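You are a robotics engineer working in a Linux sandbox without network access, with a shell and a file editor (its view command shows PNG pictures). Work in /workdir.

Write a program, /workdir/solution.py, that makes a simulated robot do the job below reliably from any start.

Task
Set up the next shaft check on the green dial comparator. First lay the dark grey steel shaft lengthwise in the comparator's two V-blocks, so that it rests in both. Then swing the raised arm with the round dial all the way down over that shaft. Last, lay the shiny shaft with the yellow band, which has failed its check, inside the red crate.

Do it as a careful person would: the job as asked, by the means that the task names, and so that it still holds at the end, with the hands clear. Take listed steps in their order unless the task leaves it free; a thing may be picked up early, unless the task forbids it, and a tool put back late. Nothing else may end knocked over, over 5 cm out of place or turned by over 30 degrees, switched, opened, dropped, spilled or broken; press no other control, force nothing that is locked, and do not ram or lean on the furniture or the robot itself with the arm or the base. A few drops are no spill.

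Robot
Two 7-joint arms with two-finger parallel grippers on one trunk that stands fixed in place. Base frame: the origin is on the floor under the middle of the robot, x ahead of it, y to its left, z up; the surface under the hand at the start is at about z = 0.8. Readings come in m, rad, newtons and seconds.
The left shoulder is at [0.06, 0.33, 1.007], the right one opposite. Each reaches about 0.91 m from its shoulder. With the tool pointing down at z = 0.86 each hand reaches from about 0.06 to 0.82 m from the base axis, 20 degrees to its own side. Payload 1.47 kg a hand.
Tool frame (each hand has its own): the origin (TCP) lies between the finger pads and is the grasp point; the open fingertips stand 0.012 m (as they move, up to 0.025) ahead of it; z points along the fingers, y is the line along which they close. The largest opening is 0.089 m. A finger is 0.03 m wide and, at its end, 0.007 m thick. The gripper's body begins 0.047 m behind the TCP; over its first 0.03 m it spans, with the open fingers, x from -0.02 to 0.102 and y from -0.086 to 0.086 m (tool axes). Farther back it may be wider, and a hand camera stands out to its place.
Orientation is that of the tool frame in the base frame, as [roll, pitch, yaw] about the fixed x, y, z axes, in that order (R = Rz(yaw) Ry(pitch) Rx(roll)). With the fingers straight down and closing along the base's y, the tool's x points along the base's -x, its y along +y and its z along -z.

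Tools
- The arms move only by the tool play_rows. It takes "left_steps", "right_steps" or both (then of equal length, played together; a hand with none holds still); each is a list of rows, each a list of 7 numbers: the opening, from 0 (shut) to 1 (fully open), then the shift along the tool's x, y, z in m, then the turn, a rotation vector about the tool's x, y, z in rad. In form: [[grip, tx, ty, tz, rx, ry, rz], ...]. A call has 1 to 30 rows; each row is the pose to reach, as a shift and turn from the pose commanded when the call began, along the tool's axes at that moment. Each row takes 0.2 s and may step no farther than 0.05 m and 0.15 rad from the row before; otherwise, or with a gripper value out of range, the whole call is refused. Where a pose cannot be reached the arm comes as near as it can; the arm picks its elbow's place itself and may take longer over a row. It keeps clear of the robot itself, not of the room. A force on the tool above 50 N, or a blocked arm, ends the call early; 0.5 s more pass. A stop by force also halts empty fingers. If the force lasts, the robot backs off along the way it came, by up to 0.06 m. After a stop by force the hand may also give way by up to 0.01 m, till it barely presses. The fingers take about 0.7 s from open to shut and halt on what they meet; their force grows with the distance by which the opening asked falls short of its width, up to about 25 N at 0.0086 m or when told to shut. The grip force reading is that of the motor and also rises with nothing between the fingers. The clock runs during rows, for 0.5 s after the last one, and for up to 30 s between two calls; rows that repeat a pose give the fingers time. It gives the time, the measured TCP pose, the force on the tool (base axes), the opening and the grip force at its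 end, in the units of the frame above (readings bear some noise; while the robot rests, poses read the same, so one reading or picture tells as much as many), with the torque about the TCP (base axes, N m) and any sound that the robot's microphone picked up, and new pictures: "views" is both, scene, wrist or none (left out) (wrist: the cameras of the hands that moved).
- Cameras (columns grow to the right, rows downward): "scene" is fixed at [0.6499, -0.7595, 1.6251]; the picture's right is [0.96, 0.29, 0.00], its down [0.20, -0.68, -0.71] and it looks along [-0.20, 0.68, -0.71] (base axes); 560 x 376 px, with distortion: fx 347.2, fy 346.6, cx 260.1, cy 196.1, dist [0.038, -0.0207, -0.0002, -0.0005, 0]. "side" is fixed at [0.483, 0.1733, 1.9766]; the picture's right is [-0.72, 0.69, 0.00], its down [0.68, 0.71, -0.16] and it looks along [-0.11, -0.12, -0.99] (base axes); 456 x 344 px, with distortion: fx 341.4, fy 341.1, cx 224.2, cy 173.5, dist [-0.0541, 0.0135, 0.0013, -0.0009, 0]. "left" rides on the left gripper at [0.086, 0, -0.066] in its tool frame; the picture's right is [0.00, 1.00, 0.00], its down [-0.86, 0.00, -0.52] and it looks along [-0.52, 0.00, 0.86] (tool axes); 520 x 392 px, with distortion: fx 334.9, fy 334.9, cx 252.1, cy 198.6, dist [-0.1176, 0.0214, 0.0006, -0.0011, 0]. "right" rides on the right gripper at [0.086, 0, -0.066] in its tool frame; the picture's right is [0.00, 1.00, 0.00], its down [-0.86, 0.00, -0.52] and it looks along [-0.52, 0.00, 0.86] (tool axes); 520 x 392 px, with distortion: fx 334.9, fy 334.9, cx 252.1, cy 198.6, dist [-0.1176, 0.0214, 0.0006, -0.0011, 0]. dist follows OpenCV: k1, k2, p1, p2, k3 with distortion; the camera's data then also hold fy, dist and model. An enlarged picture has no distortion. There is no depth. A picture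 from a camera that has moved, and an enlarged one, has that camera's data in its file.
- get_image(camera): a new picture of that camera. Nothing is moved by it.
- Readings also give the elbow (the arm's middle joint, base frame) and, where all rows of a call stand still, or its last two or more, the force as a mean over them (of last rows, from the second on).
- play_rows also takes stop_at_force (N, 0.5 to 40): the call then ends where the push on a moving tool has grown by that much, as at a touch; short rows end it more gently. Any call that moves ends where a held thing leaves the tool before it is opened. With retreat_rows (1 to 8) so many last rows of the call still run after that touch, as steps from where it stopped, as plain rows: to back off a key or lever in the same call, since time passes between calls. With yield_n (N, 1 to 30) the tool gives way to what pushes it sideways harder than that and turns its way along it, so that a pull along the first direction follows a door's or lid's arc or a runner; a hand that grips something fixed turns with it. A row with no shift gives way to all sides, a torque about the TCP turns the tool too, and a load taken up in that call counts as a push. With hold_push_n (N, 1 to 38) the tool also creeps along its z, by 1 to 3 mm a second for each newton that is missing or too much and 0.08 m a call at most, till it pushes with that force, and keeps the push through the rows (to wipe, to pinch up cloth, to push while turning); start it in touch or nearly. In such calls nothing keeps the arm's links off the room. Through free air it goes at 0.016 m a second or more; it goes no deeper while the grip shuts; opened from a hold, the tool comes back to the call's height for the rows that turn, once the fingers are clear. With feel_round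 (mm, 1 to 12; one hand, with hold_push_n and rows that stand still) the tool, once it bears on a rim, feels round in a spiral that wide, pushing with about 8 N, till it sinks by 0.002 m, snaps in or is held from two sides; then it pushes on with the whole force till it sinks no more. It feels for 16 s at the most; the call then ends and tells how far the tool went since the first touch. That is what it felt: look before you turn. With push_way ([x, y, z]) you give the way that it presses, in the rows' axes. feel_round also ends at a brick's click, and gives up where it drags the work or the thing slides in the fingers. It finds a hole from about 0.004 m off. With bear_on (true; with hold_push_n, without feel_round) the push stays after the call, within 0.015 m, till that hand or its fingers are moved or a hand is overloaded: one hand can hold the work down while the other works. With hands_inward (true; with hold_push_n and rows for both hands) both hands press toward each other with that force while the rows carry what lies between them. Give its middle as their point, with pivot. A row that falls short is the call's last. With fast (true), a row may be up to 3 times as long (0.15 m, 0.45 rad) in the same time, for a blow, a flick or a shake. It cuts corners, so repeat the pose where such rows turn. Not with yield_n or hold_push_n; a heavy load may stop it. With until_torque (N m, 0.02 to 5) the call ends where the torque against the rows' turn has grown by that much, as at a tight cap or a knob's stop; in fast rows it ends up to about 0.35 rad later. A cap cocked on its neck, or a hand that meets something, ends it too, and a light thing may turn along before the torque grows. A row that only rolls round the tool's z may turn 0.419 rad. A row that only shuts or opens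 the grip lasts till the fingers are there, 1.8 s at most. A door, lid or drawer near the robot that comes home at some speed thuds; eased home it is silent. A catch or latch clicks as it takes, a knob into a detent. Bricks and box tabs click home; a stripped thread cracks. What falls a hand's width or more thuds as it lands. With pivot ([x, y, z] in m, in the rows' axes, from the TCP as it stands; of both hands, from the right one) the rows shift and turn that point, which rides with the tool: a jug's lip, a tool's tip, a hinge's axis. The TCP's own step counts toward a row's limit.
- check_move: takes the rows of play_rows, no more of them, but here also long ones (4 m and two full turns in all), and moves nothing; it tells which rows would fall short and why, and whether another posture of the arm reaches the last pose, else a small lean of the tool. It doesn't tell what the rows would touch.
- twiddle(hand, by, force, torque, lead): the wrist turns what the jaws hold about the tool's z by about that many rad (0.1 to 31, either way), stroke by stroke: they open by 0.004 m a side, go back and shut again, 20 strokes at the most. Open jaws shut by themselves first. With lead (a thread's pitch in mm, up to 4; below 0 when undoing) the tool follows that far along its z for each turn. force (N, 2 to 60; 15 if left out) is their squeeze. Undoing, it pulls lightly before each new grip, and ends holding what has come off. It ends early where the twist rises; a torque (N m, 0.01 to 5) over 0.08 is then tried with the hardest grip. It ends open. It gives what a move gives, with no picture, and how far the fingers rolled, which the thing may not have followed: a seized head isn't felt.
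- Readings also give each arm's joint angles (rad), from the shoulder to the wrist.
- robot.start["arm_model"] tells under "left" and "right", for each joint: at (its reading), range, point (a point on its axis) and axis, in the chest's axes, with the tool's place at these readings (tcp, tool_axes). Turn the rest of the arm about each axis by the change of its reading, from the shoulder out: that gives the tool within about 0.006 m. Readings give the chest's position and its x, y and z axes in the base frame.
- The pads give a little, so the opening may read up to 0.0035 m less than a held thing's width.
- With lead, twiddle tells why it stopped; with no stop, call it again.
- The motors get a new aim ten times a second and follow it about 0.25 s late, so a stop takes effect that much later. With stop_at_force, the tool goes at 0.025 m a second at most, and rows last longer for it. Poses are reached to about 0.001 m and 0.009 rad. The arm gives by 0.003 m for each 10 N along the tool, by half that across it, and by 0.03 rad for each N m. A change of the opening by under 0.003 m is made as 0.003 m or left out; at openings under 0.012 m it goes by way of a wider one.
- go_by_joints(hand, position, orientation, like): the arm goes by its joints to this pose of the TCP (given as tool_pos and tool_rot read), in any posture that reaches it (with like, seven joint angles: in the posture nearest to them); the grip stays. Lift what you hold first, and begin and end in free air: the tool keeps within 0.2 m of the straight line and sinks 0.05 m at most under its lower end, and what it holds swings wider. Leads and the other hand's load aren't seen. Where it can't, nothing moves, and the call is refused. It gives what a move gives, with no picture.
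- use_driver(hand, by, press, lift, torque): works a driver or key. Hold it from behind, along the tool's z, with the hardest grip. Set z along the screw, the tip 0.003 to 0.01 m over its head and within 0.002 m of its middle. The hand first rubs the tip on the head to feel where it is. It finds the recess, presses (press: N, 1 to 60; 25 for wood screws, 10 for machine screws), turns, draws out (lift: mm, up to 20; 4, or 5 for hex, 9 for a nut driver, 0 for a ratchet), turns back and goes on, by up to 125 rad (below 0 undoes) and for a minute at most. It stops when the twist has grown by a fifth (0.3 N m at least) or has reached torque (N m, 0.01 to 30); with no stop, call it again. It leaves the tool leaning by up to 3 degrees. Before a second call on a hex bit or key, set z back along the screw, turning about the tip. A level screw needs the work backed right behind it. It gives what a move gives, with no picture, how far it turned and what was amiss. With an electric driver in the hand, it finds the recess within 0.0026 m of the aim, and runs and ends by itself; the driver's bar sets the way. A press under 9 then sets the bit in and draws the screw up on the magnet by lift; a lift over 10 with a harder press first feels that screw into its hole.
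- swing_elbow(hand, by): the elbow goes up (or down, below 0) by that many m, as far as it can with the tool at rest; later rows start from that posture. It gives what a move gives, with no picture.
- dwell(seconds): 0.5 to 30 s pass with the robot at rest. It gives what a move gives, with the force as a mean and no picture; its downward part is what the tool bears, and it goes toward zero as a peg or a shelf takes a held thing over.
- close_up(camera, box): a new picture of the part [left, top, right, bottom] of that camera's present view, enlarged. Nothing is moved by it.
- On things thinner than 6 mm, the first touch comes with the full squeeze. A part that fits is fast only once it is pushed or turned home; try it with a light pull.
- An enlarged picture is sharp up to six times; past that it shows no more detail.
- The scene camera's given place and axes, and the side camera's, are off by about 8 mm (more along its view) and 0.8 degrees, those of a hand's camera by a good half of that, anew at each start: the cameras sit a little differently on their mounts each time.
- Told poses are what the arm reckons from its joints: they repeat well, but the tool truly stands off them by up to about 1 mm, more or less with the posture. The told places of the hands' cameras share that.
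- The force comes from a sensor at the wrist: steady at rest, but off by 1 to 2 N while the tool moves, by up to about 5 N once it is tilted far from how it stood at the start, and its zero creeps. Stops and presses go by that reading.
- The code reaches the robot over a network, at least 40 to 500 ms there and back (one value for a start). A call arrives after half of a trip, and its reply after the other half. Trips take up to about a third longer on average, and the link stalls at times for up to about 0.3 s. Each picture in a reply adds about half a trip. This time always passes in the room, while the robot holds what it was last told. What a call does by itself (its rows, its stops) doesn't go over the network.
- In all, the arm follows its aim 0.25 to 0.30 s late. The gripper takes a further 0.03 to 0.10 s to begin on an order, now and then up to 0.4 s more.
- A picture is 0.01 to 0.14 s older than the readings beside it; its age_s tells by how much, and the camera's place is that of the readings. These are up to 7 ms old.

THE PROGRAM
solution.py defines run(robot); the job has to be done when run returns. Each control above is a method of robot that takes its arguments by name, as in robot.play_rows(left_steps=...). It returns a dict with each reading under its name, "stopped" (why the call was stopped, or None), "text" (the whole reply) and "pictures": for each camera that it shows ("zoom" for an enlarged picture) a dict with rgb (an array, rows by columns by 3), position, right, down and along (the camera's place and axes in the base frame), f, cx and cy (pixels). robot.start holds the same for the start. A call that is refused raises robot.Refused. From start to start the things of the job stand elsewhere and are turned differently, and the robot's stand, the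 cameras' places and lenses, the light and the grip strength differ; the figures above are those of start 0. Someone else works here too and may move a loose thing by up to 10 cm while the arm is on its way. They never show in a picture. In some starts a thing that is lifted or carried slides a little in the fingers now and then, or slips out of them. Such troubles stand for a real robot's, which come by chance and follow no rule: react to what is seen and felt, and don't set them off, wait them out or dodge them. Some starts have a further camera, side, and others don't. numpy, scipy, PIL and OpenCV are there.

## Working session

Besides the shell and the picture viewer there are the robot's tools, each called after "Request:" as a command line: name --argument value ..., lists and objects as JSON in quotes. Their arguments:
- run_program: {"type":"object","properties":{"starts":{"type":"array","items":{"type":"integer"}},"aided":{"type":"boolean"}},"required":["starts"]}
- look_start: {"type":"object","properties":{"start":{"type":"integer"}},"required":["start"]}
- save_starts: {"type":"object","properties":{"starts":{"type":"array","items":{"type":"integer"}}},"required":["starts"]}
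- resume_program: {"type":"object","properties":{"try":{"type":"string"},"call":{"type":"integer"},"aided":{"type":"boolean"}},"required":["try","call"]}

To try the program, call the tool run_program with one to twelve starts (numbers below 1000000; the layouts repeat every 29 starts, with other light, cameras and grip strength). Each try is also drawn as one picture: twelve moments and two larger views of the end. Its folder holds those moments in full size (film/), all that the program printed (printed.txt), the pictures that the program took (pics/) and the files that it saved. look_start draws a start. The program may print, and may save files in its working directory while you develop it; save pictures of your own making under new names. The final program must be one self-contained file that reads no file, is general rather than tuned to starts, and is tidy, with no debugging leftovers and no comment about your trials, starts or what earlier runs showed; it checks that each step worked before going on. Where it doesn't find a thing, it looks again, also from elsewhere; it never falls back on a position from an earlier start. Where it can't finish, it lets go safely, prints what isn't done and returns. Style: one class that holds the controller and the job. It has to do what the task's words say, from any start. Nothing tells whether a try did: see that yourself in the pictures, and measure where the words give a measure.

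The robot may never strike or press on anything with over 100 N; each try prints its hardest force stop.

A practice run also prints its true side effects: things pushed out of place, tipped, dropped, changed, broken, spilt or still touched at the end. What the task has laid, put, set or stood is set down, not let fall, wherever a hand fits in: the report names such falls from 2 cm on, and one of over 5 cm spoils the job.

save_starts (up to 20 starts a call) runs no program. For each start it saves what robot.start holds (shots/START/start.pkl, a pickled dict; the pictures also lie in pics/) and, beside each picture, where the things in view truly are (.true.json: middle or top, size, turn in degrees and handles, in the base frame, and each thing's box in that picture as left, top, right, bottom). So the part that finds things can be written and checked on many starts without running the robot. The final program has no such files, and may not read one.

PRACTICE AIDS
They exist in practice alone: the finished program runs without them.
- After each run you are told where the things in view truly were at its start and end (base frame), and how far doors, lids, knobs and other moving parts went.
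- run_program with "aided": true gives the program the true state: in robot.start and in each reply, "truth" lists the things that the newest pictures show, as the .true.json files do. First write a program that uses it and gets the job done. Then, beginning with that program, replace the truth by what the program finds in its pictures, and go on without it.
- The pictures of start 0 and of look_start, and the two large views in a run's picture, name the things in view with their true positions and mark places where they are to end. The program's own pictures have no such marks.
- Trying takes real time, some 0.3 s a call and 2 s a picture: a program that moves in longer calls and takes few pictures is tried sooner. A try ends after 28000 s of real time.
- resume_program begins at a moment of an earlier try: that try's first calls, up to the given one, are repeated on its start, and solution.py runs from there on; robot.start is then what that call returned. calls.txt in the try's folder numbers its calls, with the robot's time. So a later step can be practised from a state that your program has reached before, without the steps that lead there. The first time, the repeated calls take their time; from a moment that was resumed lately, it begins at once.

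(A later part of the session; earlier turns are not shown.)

View /workdir/dev/o.png

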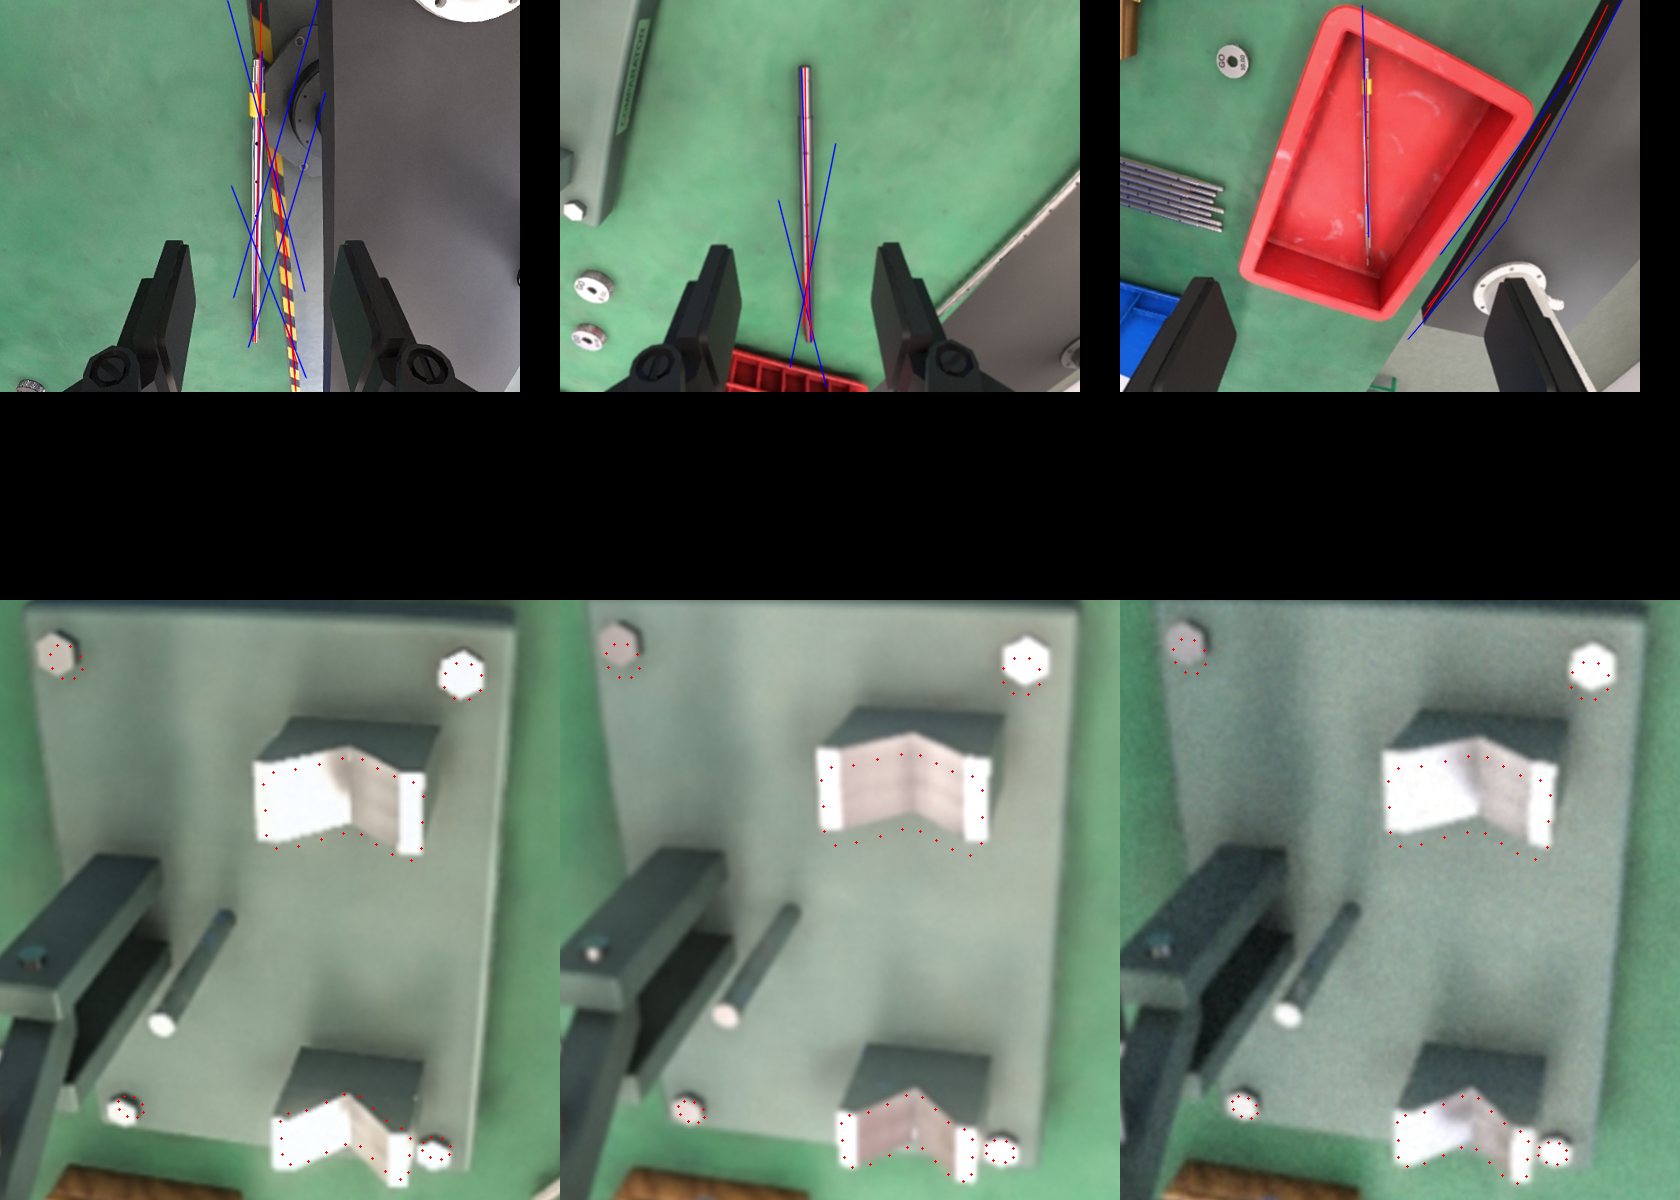

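```bash
cd /workdir; ls; ls dev runs | head -100; cat dev/vis.py
```

```text
dev
pics
runs
shots
solution.py
start0
dev:
base.py
d7.py
data.py
e1.py
e2.py
e3.py
fing.py
m_left.png
m_right.png
m_scene.png
m_side.png
mont.py
mounts.pkl
o.png
summ.py
t1.py
t2.py
t3.py
t4.py
t5.py
tri.py
tri2.py
v.py
vis.py

runs:
002_start1
004_start0
005_start1
006_start10
006_start11
006_start12
006_start13
006_start2
006_start3
006_start6
006_start8
007_start10
007_start1005
007_start20007
007_start300018
007_start35
007_start41
"""Sets up a shaft check: dark shaft into the V-blocks, dial arm down, failed shaft into the red crate.

Everything is found with the hand cameras, whose mounts are first calibrated on the fingers' outline.
Lengths are in metres and angles in radians. A tool pose is [x, y, z, heading, lean, pitch]: the
fingers point down, the camera faces the heading, then the tool leans about its x and pitches about its y.
"""
import itertools

import cv2
import numpy as np
from scipy import ndimage, optimize
from scipy.spatial.transform import Rotation

# Robot.
HANDS = ("left", "right")
SIDE = {"left": 1, "right": -1}
OPEN = 0.089
CAMERA_PLACE = np.array([0.086, 0, -0.066])
CAMERA_AXES = np.array([[0, 1, 0], [-0.856, 0, -0.517], [-0.517, 0, 0.856]]).T
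FINGER_OUTLINE = np.array([[16, 53.3, -16], [16, 53.3, -4], [16, 52.1, -3.4], [16, 52.1, 12], [16, 45.8, 12],
                           [14.3, 44.5, 11.4], [-13.6, 44.6, 11.6], [-13.6, 44.7, -4]]) / 1000

# Bench and shafts.
BENCH = 0.8
SHAFT_LENGTH = 0.25
SHAFT_RADIUS = 0.005

# Comparator: origin on the bench midway between the V-blocks, x toward the hinge, y along the shaft.
PLATE = (-0.042, 0.112, 0.107, 0.024)  # front, back, half width, height
BOLTS = [(x, y, 0.029) for x in (-0.029, 0.099) for y in (-0.093, 0.093)]
BOLT_RADIUS = 0.0063
BLOCK_SPAN = (0.051, 0.075)
BLOCK_PROFILE = ([-0.023, -0.017, 0, 0.017, 0.023], [0.067, 0.067, 0.05, 0.067, 0.067])
SEAT_HEIGHT = 0.057
HINGE = np.array([0.085, 0, 0.1])
HANDLE_ARM = 0.067
HANDLE_RADIUS = 0.008
HANDLE_SPAN = (-0.076, -0.04)

# Crate: origin on the bench under its middle, x along its length.
CRATE_RIM = (0.15, 0.095, 0.074)
CRATE_FLOOR = 0.014
CRATE_CORNER = 0.02
CRATE_FOOT_INSET = 0.008

# Colours, as [log(red / green), log(blue / green)].
BENCH_COLOUR = np.array([-0.42, -0.22], np.float32)
PLATE_COLOUR = np.array([-0.15, -0.06], np.float32)
COLOUR_WEIGHTS = np.array([1, 0.7, 0.25], np.float32)  # of those two and of log brightness


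# ---------------------------------------------------------------- geometry

def turn(vector):
    return Rotation.from_rotvec(vector).as_matrix()


def heading_vector(angle):
    return np.array([np.cos(angle), np.sin(angle), 0])


def placed(frame, points):
    """Base coordinates of points given in an upright frame [x, y, z, yaw]."""
    return np.asarray(points) @ turn([0, 0, frame[3]]).T + frame[:3]


def within(frame, points):
    """Coordinates in an upright frame [x, y, z, yaw] of points given in the base frame."""
    return (np.asarray(points) - frame[:3]) @ turn([0, 0, frame[3]])


def handle_place(angle, y):
    return HINGE + [-HANDLE_ARM * np.cos(angle), y, HANDLE_ARM * np.sin(angle)]


# ---------------------------------------------------------------- pictures

def make_view(picture, mount, opening=OPEN):
    """A hand camera's picture: camera corrected by mount (shift, turn), colours balanced, fingers masked out."""
    light = np.log(picture["rgb"].astype(np.float32) + 10)
    red, green, blue = np.moveaxis(light, -1, 0)
    chroma = np.dstack([red - green, blue - green])
    bench = np.linalg.norm(chroma - BENCH_COLOUR, axis=2) < 0.17
    if bench.mean() > 0.05:
        chroma -= np.clip(np.median(chroma[bench], axis=0) - BENCH_COLOUR, -0.07, 0.07)
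    view = {"place": picture["position"], "axes": np.column_stack([picture[k] for k in ("right", "down", "along")]),
            "focal": np.array([picture["f"], picture.get("fy", picture["f"])]),
            "centre": np.array([picture["cx"], picture["cy"]]), "dist": np.array(picture.get("dist", np.zeros(5))),
            "colour": np.dstack([chroma, light.max(axis=2)]), "clear": np.ones(red.shape, np.float32)}
    tip = 0.013 if opening > OPEN - 0.003 else 0.026
    finger = np.array([(x, opening / 2 + y, z) for x in (-0.015, 0.017)
                       for y, z in ((-0.001, tip), (0.009, tip), (-0.001, -0.04), (0.016, -0.04))])
    link = np.array([(x, opening / 2 + y, tip - z) for x in (-0.015, 0.019)
                     for y, z in ((0, 0.034), (0.022, 0.034), (0, 0.07), (0.055, 0.07))])
    for part in (finger, link, finger * [1, -1, 1], link * [1, -1, 1]):
        corners = project(tool_view(view, mount), part)
        cv2.fillConvexPoly(view["clear"], cv2.convexHull(corners.astype(np.int32)), 0)
    return mounted(view, mount)


def mounted(view, mount):
    return dict(view, place=view["place"] + view["axes"] @ mount[:3], axes=view["axes"] @ turn(mount[3:]))


def tool_view(view, mount):
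    """A hand camera's view, placed in its own tool frame."""
    return mounted(dict(view, place=CAMERA_PLACE, axes=CAMERA_AXES), mount)


def project(view, points):
    local = (np.asarray(points) - view["place"]) @ view["axes"]
    depth = np.maximum(local[..., 2], 1e-3)
    x, y = np.clip(local[..., 0] / depth, -3, 3), np.clip(local[..., 1] / depth, -3, 3)
    k1, k2, p1, p2, k3 = view["dist"]
    r2 = np.minimum(x * x + y * y, 1.8)
    gain = 1 + r2 * (k1 + r2 * (k2 + r2 * k3))
    bent = np.stack([x * gain + 2 * p1 * x * y + p2 * (r2 + 2 * x * x),
                     y * gain + p1 * (r2 + 2 * y * y) + 2 * p2 * x * y], axis=-1)
    return bent * view["focal"] + view["centre"]


def unproject(view, pixels, z):
    """Points at height z that the pixels show."""
    bent = (np.asarray(pixels, float) - view["centre"]) / view["focal"]
    straight = cv2.undistortPoints(bent[:, None], np.eye(3), view["dist"])[:, 0]
    rays = np.column_stack([straight, np.ones(len(straight))]) @ view["axes"].T
    return along_sight(view, view["place"] + rays, z)


def along_sight(view, points, z):
    """The points, slid along their lines of sight to height z."""
    rays = points - view["place"]
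    return view["place"] + rays * ((z - view["place"][2]) / np.minimum(rays[:, 2], -1e-3))[:, None]


def sample(view, image, points):
    """Values of an image of this view at a (rows, columns, 3) array of points; zero outside it."""
    return cv2.remap(image, project(view, points).astype(np.float32), None, cv2.INTER_LINEAR)


def level_grid(centre, cells, cell, z):
    steps = np.arange(-cells, cells + 1) * cell
    x, y = np.meshgrid(centre[0] + steps, centre[1] + steps, indexing="ij")
    return np.dstack([x, y, np.full_like(x, z)])


def blur(image, sigma):
    return cv2.GaussianBlur(image, (0, 0), sigma)


def ramp(value, low, high):
    return np.clip((value - low) / (high - low), 0, 1)


def likeness(colour, target, spread):
    return np.exp(-0.5 * ((colour[..., :2] - target) ** 2).sum(axis=-1) / spread ** 2)


def mount_from_fingers(views):
    """Shift and roll of a hand camera on its mount, from the outline of the fully open fingers."""
    slopes = np.mean([np.tanh(np.dstack(np.gradient(blur(view["colour"][..., 2], 1.2))[::-1]) / 0.15)
                      for view in views], axis=0)
    edge = np.concatenate([np.linspace(a, b, int(np.linalg.norm(b - a) / 0.0012) + 1, endpoint=False)
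                           for a, b in zip(FINGER_OUTLINE, FINGER_OUTLINE[1:])])
    edges = np.stack([edge, edge[::-1] * [1, -1, 1]])
    along = np.gradient(project(tool_view(views[0], np.zeros(6)), edges), axis=1).reshape(-1, 2)
    outward = along[:, ::-1] * [-1, 1] / np.linalg.norm(along, axis=1, keepdims=True)

    def contrast(shifts, roll):
        points = edges.reshape(1, -1, 3) - (shifts @ CAMERA_AXES.T)[:, None]
        found = sample(tool_view(views[0], np.array([0, 0, 0, 0, 0, roll])), slopes, points)
        return (found * outward).sum(axis=2).mean(axis=1)

    shifts = np.mgrid[-15:16, -15:16, -15:16].reshape(3, -1).T * 0.0008
    first = np.append(shifts[np.argmax(contrast(shifts, 0))], 0)
    simplex = first + np.vstack([np.zeros(4), np.diag([0.0005, 0.0005, 0.0005, 0.006])])
    fit = optimize.minimize(lambda mount: -contrast(mount[None, :3], mount[3])[0], first, method="Nelder-Mead",
                            options={"initial_simplex": simplex, "xatol": 2e-5})
    return np.insert(fit.x, 3, [0, 0]), -fit.fun


def mount_from_turning(views, mount):
    """Adds the camera's tilt about the fingertips: the one that makes views from one spot agree on the bench."""
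    sift, features = cv2.SIFT_create(contrastThreshold=0.02), []
    for view in views:
        grey = np.clip(np.exp(view["colour"][..., 2]) - 10, 0, 255).astype(np.uint8)
        keys, descriptors = sift.detectAndCompute(grey, view["clear"].astype(np.uint8))
        if len(keys) > 1:
            features.append((view, np.array([key.pt for key in keys]) - 0.25, descriptors))
    pairs = []
    for (view_a, pixels_a, words_a), (view_b, pixels_b, words_b) in itertools.combinations(features, 2):
        good = np.array([(m.queryIdx, m.trainIdx) for m, n in cv2.BFMatcher().knnMatch(words_a, words_b, k=2)
                         if m.distance < 0.75 * n.distance])
        if len(good) >= 15:
            pairs.append((view_a, pixels_a[good[:, 0]], view_b, pixels_b[good[:, 1]]))
    if not pairs:
        return mount
    tips = (FINGER_OUTLINE.mean(axis=0) * [1, 0, 1] - CAMERA_PLACE) @ CAMERA_AXES - mount[:3]

    def tilted(tilt):
        return mount + np.r_[-np.cross([*tilt, 0], tips), tilt, 0]

    def mismatch(tilt):
        return np.concatenate([unproject(mounted(a, tilted(tilt)), in_a, BENCH + 0.02)
                               - unproject(mounted(b, tilted(tilt)), in_b, BENCH + 0.02)
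                               for a, in_a, b, in_b in pairs])[:, :2].ravel()

    return tilted(optimize.least_squares(mismatch, [0, 0], bounds=(-0.03, 0.03), loss="cauchy", f_scale=0.003).x)


# ---------------------------------------------------------------- comparator and crate

def match_model(view, evidence, model, centre, reach, cell, yaws):
    """Best frame [x, y, z, yaw] and its score for weighted model points [x, y, z, weight] on an evidence image."""
    span = int(round(reach / cell))
    border = int(np.hypot(model[:, 0], model[:, 1]).max() / cell) + 2
    layers = {z: sample(view, evidence * view["clear"], level_grid(centre, span + border, cell, centre[2] + z))
              for z in np.unique(model[:, 2])}
    size, best = 2 * span + 1, (None, -np.inf)
    for yaw in yaws:
        starts = np.round(model[:, :3] @ turn([0, 0, yaw]).T / cell).astype(int) + border
        total = sum(weight * layers[z][i:i + size, j:j + size]
                    for (i, j, _), (_, _, z, weight) in zip(starts, model.tolist()))
        if total.max() > best[1]:
            i, j = np.unravel_index(np.argmax(total), total.shape)
            best = np.array([centre[0] + (i - span) * cell, centre[1] + (j - span) * cell, centre[2], yaw]), total.max()
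    return best[0], best[1] / np.abs(model[:, 3]).sum()


def edge_model(corners, gap, spacing, closed=True):
    """Points of weight +1 just inside and -1 just outside an anticlockwise outline."""
    corners, model = np.array(corners, float), []
    for a, b in zip(corners, np.roll(corners, -1, axis=0) if closed else corners[1:]):
        inward = np.cross([0, 0, 1], b - a)
        inward *= gap / np.linalg.norm(inward)
        count = max(1, round(np.linalg.norm(b - a) / spacing))
        for share in (np.arange(count) + 0.5) / count:
            model += [[*(a + (b - a) * share + inward * sign), sign] for sign in (1, -1)]
    return np.round(model, 5)


def rectangle(x0, x1, y0, y1, z):
    return [(x0, y0, z), (x1, y0, z), (x1, y1, z), (x0, y1, z)]


def steel_model(gap):
    """Outlines of the comparator's bare steel: the bolt heads and the faces of the V-blocks."""
    profile = list(zip(*BLOCK_PROFILE))
    outlines = [[np.add(bolt, BOLT_RADIUS * heading_vector(angle)) for angle in np.arange(8) * np.pi / 4]
                for bolt in BOLTS]
    for y0, y1 in (BLOCK_SPAN, (-BLOCK_SPAN[1], -BLOCK_SPAN[0])):
        outlines.append([(x, y0, z) for x, z in profile] + [(x, y1, z) for x, z in profile[::-1]])
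    return np.vstack([edge_model(outline, gap, 0.008) for outline in outlines])


def pixels_per_metre(view, point):
    return view["focal"][0] / np.linalg.norm(view["place"] - point[:3])


def local_contrast(image, fine, coarse, level):
    return np.tanh((blur(image, fine) - blur(image, coarse)) / level)


def find_comparator(view):
    """Rough frame of the comparator, from its grey-green plate on the green bench, and the match's quality."""
    colour = blur(view["colour"], 1)
    evidence = likeness(colour, PLATE_COLOUR, 0.08) - likeness(colour, BENCH_COLOUR, 0.12)
    front, back, half, top = PLATE
    area = [(x, y, top, 1) for x in np.linspace(front + 0.02, back - 0.02, 8)
            for y in np.linspace(0.02 - half, half - 0.02, 11)]
    model = np.vstack([area, edge_model(rectangle(front, back, -half, half, top), 0.007, 0.012)])
    return match_model(view, evidence, model, np.append(view["place"][:2], BENCH), 0.35, 0.004,
                       np.radians(np.arange(-45, 46, 3)))


def refine_comparator(view, frame):
    scale = pixels_per_metre(view, frame)
    steel = view["colour"][..., 0] + 0.25 * view["colour"][..., 2]
    for gap, reach, cell, swing in ((0.003, 0.02, 0.0015, 5), (0.0015, 0.002, 0.0005, 1)):
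        evidence = local_contrast(steel, 0.7 * gap * scale, 3 * gap * scale, 0.06)
        frame, quality = match_model(view, evidence, steel_model(gap), frame, reach, cell,
                                     frame[3] + np.radians(np.linspace(-swing, swing, 11)))
    return frame, quality


def find_handle(view, comparator):
    """Angle of the dial arm above its lowest position, from its black handle, and the match's quality."""
    angles = np.radians(np.arange(-6, 106, 0.5))
    ys = np.linspace(HANDLE_SPAN[0] + 0.002, HANDLE_SPAN[1] - 0.002, 16)
    axis = placed(comparator, [[handle_place(angle, y) for y in ys] for angle in angles])
    across = np.cross(axis - view["place"], heading_vector(comparator[3] + np.pi / 2))
    across /= np.linalg.norm(across, axis=2, keepdims=True)
    colour = blur(view["colour"], 0.8)

    def at(offset):
        return sample(view, colour, axis + offset * across)

    body = np.mean([at(offset) for offset in np.linspace(-0.75, 0.75, 5) * HANDLE_RADIUS], axis=0)
    black = ramp(np.median(colour[..., 2]) - body[..., 2], 0, 0.25) * likeness(body, 0, 0.18)
    outline = np.mean([np.tanh(difference(at(side * (HANDLE_RADIUS + 0.002)), at(side * (HANDLE_RADIUS - 0.002))) / 0.2)
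                       for side in (1, -1)], axis=0)
    score = (black * outline * sample(view, view["clear"], axis)).mean(axis=1)
    return angles[np.argmax(score)], score.max()


def crate_edge_points(view):
    """Points of the largest red patch's true outline, at the height of the crate's rim."""
    colour = blur(view["colour"], 0.8)
    red = ndimage.binary_opening(colour[..., 0] - np.abs(colour[..., 1]) > 0.2, iterations=2)
    hidden = view["clear"] == 0
    labels, count = ndimage.label(red & ~hidden)
    if count == 0:
        return np.zeros((0, 3))
    areas = np.bincount(labels.ravel())[1:]
    patch = ndimage.binary_fill_holes(np.isin(labels, 1 + np.flatnonzero(areas > 0.2 * areas.max())))
    hull = np.zeros(patch.shape, np.uint8)
    cv2.fillConvexPoly(hull, cv2.convexHull(cv2.findNonZero(patch.astype(np.uint8))), 1)
    edge = patch & ~ndimage.binary_erosion(patch) & ~ndimage.binary_erosion(hull, iterations=4)
    edge &= ndimage.binary_erosion(~hidden, iterations=4)
    if edge.sum() < 100:
        return np.zeros((0, 3))
    pixels = np.argwhere(edge)[:, ::-1]
    return unproject(view, pixels[::len(pixels) // 300 + 1], BENCH + CRATE_RIM[2])


def find_crate(view):
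    """Frame of the red crate from its silhouette, or None where the view doesn't fix it beyond doubt."""
    points = crate_edge_points(view)
    if len(points) == 0:
        return None
    half_length, half_width, top = CRATE_RIM
    half = np.array([half_length, half_width])
    normals = np.array([heading_vector(angle)[:2] for angle in np.radians(np.arange(0, 360, 7.5))])
    rim = np.abs(normals) @ (half - CRATE_CORNER) + CRATE_CORNER

    def frame_of(fit):
        return np.array([fit[0], fit[1], BENCH, fit[2]])

    def outside(fit):
        eye = within(frame_of(fit), view["place"])
        foot = (rim - CRATE_FOOT_INSET) * (1 - top / eye[2]) + normals @ eye[:2] * top / eye[2]
        return within(frame_of(fit), points)[:, :2] @ normals.T - np.maximum(rim, foot)

    guesses = []
    for yaw in np.radians(np.arange(0, 180, 5)):
        low, high = np.percentile((points @ turn([0, 0, yaw]))[:, :2], [3, 97], axis=0)
        for x, y in itertools.product(*zip(low + half, high - half)):
            guesses.append([*(turn([0, 0, yaw]) @ [x, y, 0])[:2], yaw])
    guesses.sort(key=lambda guess: np.minimum(np.abs(outside(guess).max(axis=1)), 0.03).mean())
    fits = [optimize.least_squares(lambda fit: outside(fit).max(axis=1), guess, loss="cauchy", f_scale=0.002).x
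            for guess in guesses[:16]]
    shares = np.array([np.mean(np.abs(outside(fit).max(axis=1)) < 0.004) for fit in fits])
    best = fits[np.argmax(shares)]
    rivals = [share for fit, share in zip(fits, shares) if np.linalg.norm(fit[:2] - best[:2]) > 0.01]
    gaps = outside(best)
    support = normals[gaps.argmax(axis=1)[np.abs(gaps.max(axis=1)) < 0.004]]
    if shares.max() < max([0.65, *rivals]) + 0.05 or np.linalg.eigvalsh(support.T @ support)[0] < 0.1 * len(points):
        return None
    return frame_of(best)


# ---------------------------------------------------------------- shafts

def difference(a, b):
    return np.linalg.norm((a - b) * COLOUR_WEIGHTS, axis=-1)


def stripe_contrast(colour, flank):
    """How far each cell is steel that stands out from the cells flank rows above and below it."""
    above, below = ((colour - np.roll(colour, shift, axis=0)) * COLOUR_WEIGHTS for shift in (flank, -flank))
    weaker = np.minimum(np.linalg.norm(above, axis=-1), np.linalg.norm(below, axis=-1))
    alike = np.sqrt(np.maximum((above * below).sum(axis=-1), 0))
    steel = ramp(np.abs(colour[..., 0]), 0.34, 0.18)
    return steel * np.minimum(weaker, 2 * alike)


def shaft_guesses(view, centre, reach, z):
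    """End points of the few best shaft-long stripes at height z within reach of a centre."""
    cell = 0.002
    cells = int((reach + SHAFT_LENGTH / 2) / cell)
    grid = level_grid(centre, cells, cell, z)
    smooth = blur(view["colour"], max(0.5, 0.0017 * pixels_per_metre(view, grid[cells, cells])))
    plan = sample(view, np.dstack([smooth, view["clear"]]), grid)
    length, found = int(SHAFT_LENGTH / cell), []
    for degrees in range(0, 180, 2):
        back = cv2.getRotationMatrix2D((cells, cells), degrees, 1)
        turned = cv2.warpAffine(plan, back, plan.shape[:2], flags=cv2.INTER_LINEAR | cv2.WARP_INVERSE_MAP)
        stripe = ramp(stripe_contrast(turned[..., :3], 5), 0.06, 0.3) * (turned[..., 3] > 0.99)
        score = cv2.blur(stripe, (length, 1), borderType=cv2.BORDER_CONSTANT)
        rows = score.max(axis=1)
        for row in np.flatnonzero((rows == ndimage.maximum_filter1d(rows, 7)) & (rows > 0.2)):
            column = np.flatnonzero(score[row] > rows[row] - 0.01).mean()
            j, i = back @ [[column - length / 2, column + length / 2], [row, row], [1, 1]]
            found.append((rows[row], grid[0, 0] + np.column_stack([i, j, [0, 0]]) * cell))
    guesses = []
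    for _, ends in sorted(found, key=lambda entry: -entry[0]):
        if all(np.median(distance_to_segment(np.linspace(*ends, 9), *other)) > 0.012 for other in guesses):
            guesses.append(ends)
    return guesses[:8]


def distance_to_segment(points, a, b):
    share = np.clip((points - a) @ (b - a) / max((b - a) @ (b - a), 1e-9), 0, 1)
    return np.linalg.norm(points - a - share[..., None] * (b - a), axis=-1)


def shaft_strip(view, ends):
    """Colours and visibility round a line, in rows 0.5 mm apart and columns 1 mm apart, with their points."""
    axis = (ends[1] - ends[0]) / np.linalg.norm(ends[1] - ends[0])
    across = np.cross(ends.mean(axis=0) - view["place"], axis)
    across /= np.linalg.norm(across)
    points = (ends.mean(axis=0) + np.arange(-50, 51)[:, None, None] * 0.0005 * across
              + np.arange(-190, 191)[:, None] * 0.001 * axis)
    return sample(view, view["colour"], points), sample(view, view["clear"], points) > 0.99, points


def measure_shaft(view, guess):
    """The stripe next to a guessed shaft: its seen ends, which of them are true ends, and its looks."""
    colour, clear, points = shaft_strip(view, guess)
    contrast = stripe_contrast(cv2.blur(colour, (3, 15)), 18) * clear
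    columns = np.arange(70, 311)
    lines = np.array(list(itertools.product(range(32, 69), repeat=2)))
    rows = np.linspace(lines[:, 0], lines[:, 1], len(columns), axis=1).round().astype(int)
    score = np.tanh(contrast / 0.4)[rows, columns].mean(axis=1)
    first, last = lines[score >= 0.97 * score.max()].mean(axis=0).round().astype(int)
    heights = points[50, columns[[0, -1]], 2]
    colour, clear, points = shaft_strip(view, along_sight(view, points[[first, last], columns[[0, -1]]], heights))

    smooth = cv2.blur(colour, (3, 11))
    stripe = ramp(stripe_contrast(smooth, 18)[50], 0.04, 0.2) * clear[50]
    gain = np.r_[0, np.cumsum(stripe - 0.4)]
    stop = int(np.argmax(gain - np.minimum.accumulate(gain)))
    start = int(np.argmin(gain[:stop + 1]))
    if stop - start < 60:
        return None
    coloured = (np.abs(smooth[..., 0]) > 0.27) & clear
    beyond = (coloured[50, max(start - 12, 0):max(start - 3, 1)], coloured[50, min(stop + 3, 380):stop + 12])
    yellow = cv2.blur(-colour[..., 1] - np.abs(colour[..., 0]), (7, 5))[45:56, start:stop].max(axis=0)
    return {"ends": points[50, [start, stop - 1]], "true_ends": [part.mean() > 0.7 for part in beyond],
            "length": (stop - start) * 0.001, "cover": stripe[start:stop].mean(),
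            "alone": max(coloured[row, start:stop].mean() for row in (10, 90)),
            "band": max(yellow[:45].max(), yellow[-45:].max()) - np.median(yellow),
            "shade": np.median(smooth[50, start:stop, 2]) - np.median(smooth[[10, 90], start:stop, 2])}


def whole_shaft(view, stripe):
    """Both ends of the shaft that a stripe shows, wholly or from one true end on; None if it is no shaft."""
    a, b = stripe["ends"]
    axis = (b - a) / np.linalg.norm(b - a)
    sights = stripe["ends"] - view["place"]
    overshoot = 0.0025 * np.abs(sights @ axis) / np.linalg.norm(np.cross(sights, axis), axis=1)
    a, b = a + overshoot[0] * axis, b - overshoot[1] * axis
    spare = SHAFT_LENGTH - np.linalg.norm(b - a)
    if spare < -0.012 or stripe["cover"] < 0.6:
        return None
    if spare < 0.012:
        return np.array([a - axis * spare / 2, b + axis * spare / 2])
    if sum(stripe["true_ends"]) != 1 or spare > SHAFT_LENGTH / 2:
        return None
    return np.array([a, b + axis * spare] if stripe["true_ends"][0] else [a - axis * spare, b])
```

```bash
cd /workdir; cat dev/base.py dev/e2.py dev/e3.py
```

```text
import numpy as np, pickle, cv2
from scipy.spatial.transform import Rotation as Rot

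def down(psi):
    c, s = np.cos(psi), np.sin(psi)
    return np.array([[-c, -s, 0], [-s, c, 0], [0, 0, -1.0]])
def rv(v): return Rot.from_rotvec(v).as_matrix()
D = np.radians
class B:
    def __init__(s, robot):
        s.r = robot; s.last = robot.start; s.grip = {'left': 1.0, 'right': 1.0}; s.n = 0
        s.state = dict(robot.start)
    def upd(s, rep):
        s.last = rep; s.state.update(rep); return rep
    def pose(s, h):
        return np.array(s.state[h + '_tool_pos']), Rot.from_euler('xyz', s.state[h + '_tool_rot']).as_matrix()
    def move(s, h, p, R=None, grip=None, step=0.04, turn=0.13, **kw):
        if grip is not None: s.grip[h] = grip
        while True:
            p0, R0 = s.pose(h)
            if R is None: R = R0
            d = R0.T @ (np.array(p) - p0); w = Rot.from_matrix(R0.T @ R).as_rotvec()
            n = max(1, int(np.ceil(max(np.linalg.norm(d) / step, np.linalg.norm(w) / turn))))
            rows = [[s.grip[h], *(d * k / n), *(w * k / n)] for k in range(1, min(n, 30) + 1)]
            rep = s.upd(s.r.play_rows(**{h + '_steps': [[float(x) for x in r] for r in rows]}, **kw))
            if rep['stopped']: print('STOP', rep['stopped'])
            if n <= 30 or rep['stopped']: break
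        p1, R1 = s.pose(h)
        print(h, 'at', p1, 'err', np.round(p1 - p, 4), np.round(Rot.from_matrix(R1 @ R.T).as_rotvec(), 3), 'q', s.state[h + '_joint angles'], 'F', s.state[h + '_wrist_force'], 'w', s.state[h+'_grip_width'], 't', s.state['clock'])
        return rep
    def save(s, name, pic, h=None):
        d = dict(pic); d['state'] = {k: v for k, v in s.state.items() if k not in ('pictures',)}
        pickle.dump(d, open(name + '.pkl', 'wb'))
    def shot(s, cam, name):
        rep = s.r.get_image(camera=cam); s.save(name, rep['pictures'][cam]); return rep
    def zoom(s, cam, box, name):
        rep = s.r.close_up(camera=cam, box=[int(b) for b in box]); s.save(name, rep['pictures']['zoom']); return rep
def proj(pic, P):
    P = np.atleast_2d(P) - pic['position']
    x = P @ pic['right'] / (P @ pic['along']); y = P @ pic['down'] / (P @ pic['along'])
    k1, k2, p1, p2, k3 = pic.get('dist', np.zeros(5))
    r = x * x + y * y; g = 1 + k1 * r + k2 * r * r + k3 * r ** 3
    return np.c_[pic['f'] * (x * g + 2 * p1 * x * y + p2 * (r + 2 * x * x)) + pic['cx'], pic.get('fy', pic['f']) * (y * g + p1 * (r + 2 * y * y) + 2 * p2 * x * y) + pic['cy']]
SH = {'left': np.array([0.06, 0.33, 1.007]), 'right': np.array([0.06, -0.33, 1.007])}
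SG = {'left': 1, 'right': -1}
def att(a): return down(a[0]) @ rv([a[1], 0, 0]) @ rv([0, a[2], 0])
class A(B):
    def __init__(s, robot):
        super().__init__(robot); s.a = {'left': np.zeros(3), 'right': np.zeros(3)}; s.T = {}; s.upd(robot.start)
    def upd(s, rep):
        for t in rep.get('truth') or []: s.T[t['name']] = t
        return super().upd(rep)
    def go(s, h, *way, grip=None, step=0.035, turn=0.13, **kw):
        if grip is not None: s.grip[h] = grip / 0.089
        cur = np.r_[s.pose(h)[0], s.a[h]]; pts = []
        for w in way:
            w = np.r_[w, cur[len(w):]]
            n = max(1, int(np.ceil(max(np.linalg.norm((w - cur)[:3]) / step, np.abs((w - cur)[3:]).sum() / turn))))
            pts += [cur + (w - cur) * k / n for k in range(1, n + 1)]; cur = w
        pts = pts or [cur]
        for i in range(0, len(pts), 22):
            p0, R0 = s.pose(h)
            rows = [[s.grip[h], *(R0.T @ (q[:3] - p0)), *Rot.from_matrix(R0.T @ att(q[3:])).as_rotvec()] for q in pts[i:i + 22]]
            if not way: rows = [[s.grip[h]] + [0] * 6]
            rep = s.upd(s.r.play_rows(**{h + '_steps': [[float(x) for x in r] for r in rows]}, **kw))
            s.a[h] = pts[i:i + 22][-1][3:]
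            if rep['stopped']: print('  STOP', rep['stopped']); break
        p1, R1 = s.pose(h); st = s.state
        extra = [l for l in rep['text'].split('\n') if not l.startswith(('left_', 'right_', 'chest', 'clock')) and 'joints allow' not in l]
        print(' ', h[0], p1, 'e', np.round((p1 - cur[:3]) * 1e3, 1), round(Rot.from_matrix(R1 @ att(cur[3:]).T).magnitude(), 3), 'q7', st[h + '_joint angles'][6], 'F', st[h + '_wrist_force'], st[h + '_moment'], 'w', st[h + '_grip_width'], st[h + '_gripper_force'], 't', st['clock'], extra or '')
        return rep
    def wrap(s, h, p, psi, period=2 * np.pi, near=None):
        az = np.arctan2(*(p[:2] - SH[h][:2])[::-1]); near = s.a[h][0] if near is None else near
        c = [psi + k * period for k in range(-5, 6)]
        c = [x for x in c if 0.3 < SG[h] * (x - az) < 2 * np.pi - 0.5]
        return min(c, key=lambda x: abs(x - near))
    def pic(s, h, tag):
        s.n += 1; rep = s.upd(s.r.get_image(camera=h)); s.state['T'] = dict(s.T); s.save(f'{s.n:02d}_{tag}', rep['pictures'][h])
    def show(s, name):
        t = s.T[name]; print('   ', name, {k: t[k] for k in ('centre', 'top', 'yaw', 'tilt', 'now') if k in t})
    def pick(s, h, name, near=None):
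        for k in range(3):
            t = s.T[name]; c = np.array(t['centre']); psi = s.wrap(h, c, D(t['yaw']), np.pi, near)
            u = np.array([np.cos(psi), np.sin(psi), 0])
            s.go(h, np.r_[(c - 0.07 * u)[:2], max(1.0, s.pose(h)[0][2] - 0.1), psi, 0, 0], np.r_[(c - 0.07 * u)[:2], 0.94], grip=0.089)
            s.pic(h, 'hover'); s.show(name)
            if np.linalg.norm(c - s.T[name]['centre']) > 0.004: continue
            s.go(h, np.r_[c[:2], 0.88], np.r_[c[:2], 0.84], grip=0.036)
            s.pic(h, 'low'); s.show(name)
            if np.linalg.norm(c - s.T[name]['centre']) > 0.004: continue
            s.go(h, np.r_[c[:2], 0.83])
            s.go(h, np.r_[c[:2], 0.818], step=0.001, stop_at_force=3)
            s.go(h, s.pose(h)[0] + [0, 0, 0.0012])
            s.go(h, grip=0)
            s.pic(h, 'shut')
            s.go(h, np.r_[c[:2], 0.93], step=0.02)
            s.pic(h, 'held'); s.show(name)
            return
def run(robot):
    s = A(robot); h = 'right'
    s.go('left', [0.3, 0.3, 1.2, 0, 0, 0.1]); s.pic('left', 'surveyL')
    s.go(h, [0.3, -0.2, 1.2, 0, 0, 0.1]); s.pic(h, 'surveyR')
    V = np.array(s.T['V-blocks of the comparator']['top']); V[2] = 0.8
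    s.go(h, [*(V + [-0.07, 0, 0.27]), 0, 0, -0.15]); s.pic(h, 'comp')
    DK, YL = 'dark steel shaft', 'yellow-marked steel shaft'
    s.pick(h, DK, D(-225))
    psi = D(-270); lean = D(35)
    def at(pt, lean, ahead): return np.r_[V + pt - att([psi, lean, 0])[:, 2] * ahead, psi, lean, 0]
    s.go(h, at([-0.16, 0, 0.11], 0, .02), at([-0.1, 0, 0.09], lean, .02), at([0, 0, 0.085], lean, .02))
    s.pic(h, 'overV'); s.show(DK)
    s.go(h, at([0, 0, 0.067], lean, .02), step=0.006)
    s.go(h, at([0, 0, 0.05], lean, .02), step=0.001, stop_at_force=3)
    s.pic(h, 'inV'); s.show(DK)
    s.go(h, grip=0.026)
    s.go(h, at([0, 0, 0.059], lean, .10))
    s.pic(h, 'released'); s.show(DK)
    def hd(a): return np.array([0.085 - 0.067 * np.cos(a), -0.063, 0.1 + 0.067 * np.sin(a)])
    ln = lambda a: D(45) - a / 3
    a = D(75)
    s.go(h, at([-0.08, -0.063, 0.22], ln(a), 0), at(hd(a), ln(a), 0.08), grip=0.04)
    s.pic(h, 'prehandle')
    s.go(h, at(hd(a), ln(a), 0.04))
    s.go(h, at(hd(a), ln(a), 0.012), stop_at_force=6)
    s.pic(h, 'handle')
    s.go(h, grip=0.013)
    for a0, a1 in [(75, 50), (50, 25), (25, 8)]:
        s.go(h, *[at(hd(a), ln(a), 0.012) for a in D(np.linspace(a0, a1, 8)[1:])]); s.pic(h, 'swing'); s.show('dial arm')
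    s.go(h, *[at(hd(a), ln(a), 0.012) for a in D(np.linspace(8, -6, 15)[1:])], stop_at_force=5); s.pic(h, 'swing'); s.show('dial arm')
    s.go(h, grip=0.028)
    s.go(h, at(hd(0), ln(0), 0.1))
    s.pic(h, 'closed'); s.show('dial arm'); s.show(DK)
    s.go(h, at([-0.17, -0.063, 0.22], 0, 0))
    K = s.T['red reject crate']; k = np.array(K['top'])
    if np.linalg.norm((k - SH[h])[:2]) > 0.68:
        s.go(h, [0.25, -0.58, 1.15, D(-270), 0, 0]); h = 'left'
    else: s.go('left', [0.25, 0.58, 1.15, D(90), 0, 0])
    s.pick(h, YL, SG[h] * np.pi)
    psi = s.wrap(h, k, D(K['yaw'] + 22), np.pi)
    s.go(h, [*k[:2], 0.93, psi]); s.pic(h, 'overK'); s.show(YL); s.show('red reject crate')
    s.go(h, [*k[:2], 0.85], stop_at_force=3)
    s.go(h, [*k[:2], 0.825], stop_at_force=3, step=0.001)
    s.pic(h, 'inK'); s.show(YL)
    s.go(h, s.pose(h)[0] + [0, 0, 0.001])
    s.go(h, grip=0.026)
    s.go(h, [*k[:2], 1.05]); s.pic(h, 'end'); s.show(YL)
def look_round(s, h, xy, z=1.29):
    for k in (1, 2, 3):
        a = np.array([SG[h] * k * np.pi / 2, 0, 0.54])
        s.go(h, np.r_[np.r_[xy, z] - att(a) @ [.086, 0, -.066], a], grip=0.089); s.pic(h, 'round')
def run(robot):
    s = A(robot)
    for h in SG:
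        q7 = s.state[h + '_joint angles'][6]
        if q7 > 0: s.a[h][0] = SG[h] * 2 * np.pi
    s.go('right', [0.25, -0.6, 1.15, -np.pi, 0, 0])
    look_round(s, 'left', [0.42, 0.27])
    s.go('left', [0.25, 0.6, 1.15, np.pi*1.5, 0, 0]); h = 'right'
    look_round(s, h, [0.45, -0.2])
    V = np.array(s.T['V-blocks of the comparator']['top']); V[2] = 0.8
    psi = D(-270); lean = D(35)
    def inspect():
        s.go(h, [*(V + [-0.04, -0.085, 0.26]), psi, D(12), 0], grip=0.089); s.pic(h, 'inspect')
    inspect()
    DK, YL = 'dark steel shaft', 'yellow-marked steel shaft'
    s.pick(h, DK, D(-225))
    def at(pt, lean, ahead): return np.r_[V + pt - att([psi, lean, 0])[:, 2] * ahead, psi, lean, 0]
    s.go(h, at([-0.16, 0, 0.11], 0, .02), at([-0.1, 0, 0.09], lean, .02), at([0, 0, 0.085], lean, .02))
    s.pic(h, 'overV'); s.show(DK)
    s.go(h, at([0, 0, 0.067], lean, .02), step=0.006)
    s.go(h, at([0, 0, 0.05], lean, .02), step=0.001, stop_at_force=3)
    s.go(h, grip=0.026)
    s.go(h, at([0, 0, 0.059], lean, .16))
    inspect()
    def hd(a): return np.array([0.085 - 0.067 * np.cos(a), -0.063, 0.1 + 0.067 * np.sin(a)])
    ln = lambda a: D(45) - a / 3
    a = D(75)
    s.go(h, at(hd(a), ln(a), 0.08), at(hd(a), ln(a), 0.012), grip=0.04, step=0.015)
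    s.go(h, grip=0.013)
    s.go(h, *[at(hd(a), ln(a), 0.012) for a in D(np.linspace(75, 8, 20)[1:])])
    s.go(h, *[at(hd(a), ln(a), 0.012) for a in D(np.linspace(8, -6, 15)[1:])], stop_at_force=5)
    s.go(h, grip=0.028)
    s.go(h, at(hd(0), ln(0), 0.12))
    inspect()
    K = s.T['red reject crate']; k = np.array(K['top'])
    if np.linalg.norm((k - SH[h])[:2]) > 0.68:
        s.go(h, [0.25, -0.6, 1.15, D(-270), 0, 0]); h = 'left'
    s.pick(h, YL, SG[h] * np.pi)
    psi = s.wrap(h, k, D(K['yaw'] + 25), np.pi); u = np.array([np.cos(psi), np.sin(psi)])
    s.go(h, [*(k[:2] - 0.1 * u), 0.95, psi]); s.pic(h, 'nearK'); s.show(YL); s.show('red reject crate')
    s.go(h, [*k[:2], 0.93, psi]); s.pic(h, 'overK'); s.show(YL); s.show('red reject crate')
    s.go(h, [*k[:2], 0.85], stop_at_force=3)
    s.go(h, [*k[:2], 0.825], stop_at_force=3, step=0.001)
    s.go(h, s.pose(h)[0] + [0, 0, 0.001], grip=0.026)
    s.go(h, [*k[:2], 0.95]); s.go(h, [*(k[:2] - 0.08 * u), 1.08], grip=0.089); s.pic(h, 'end'); s.show(YL)
```

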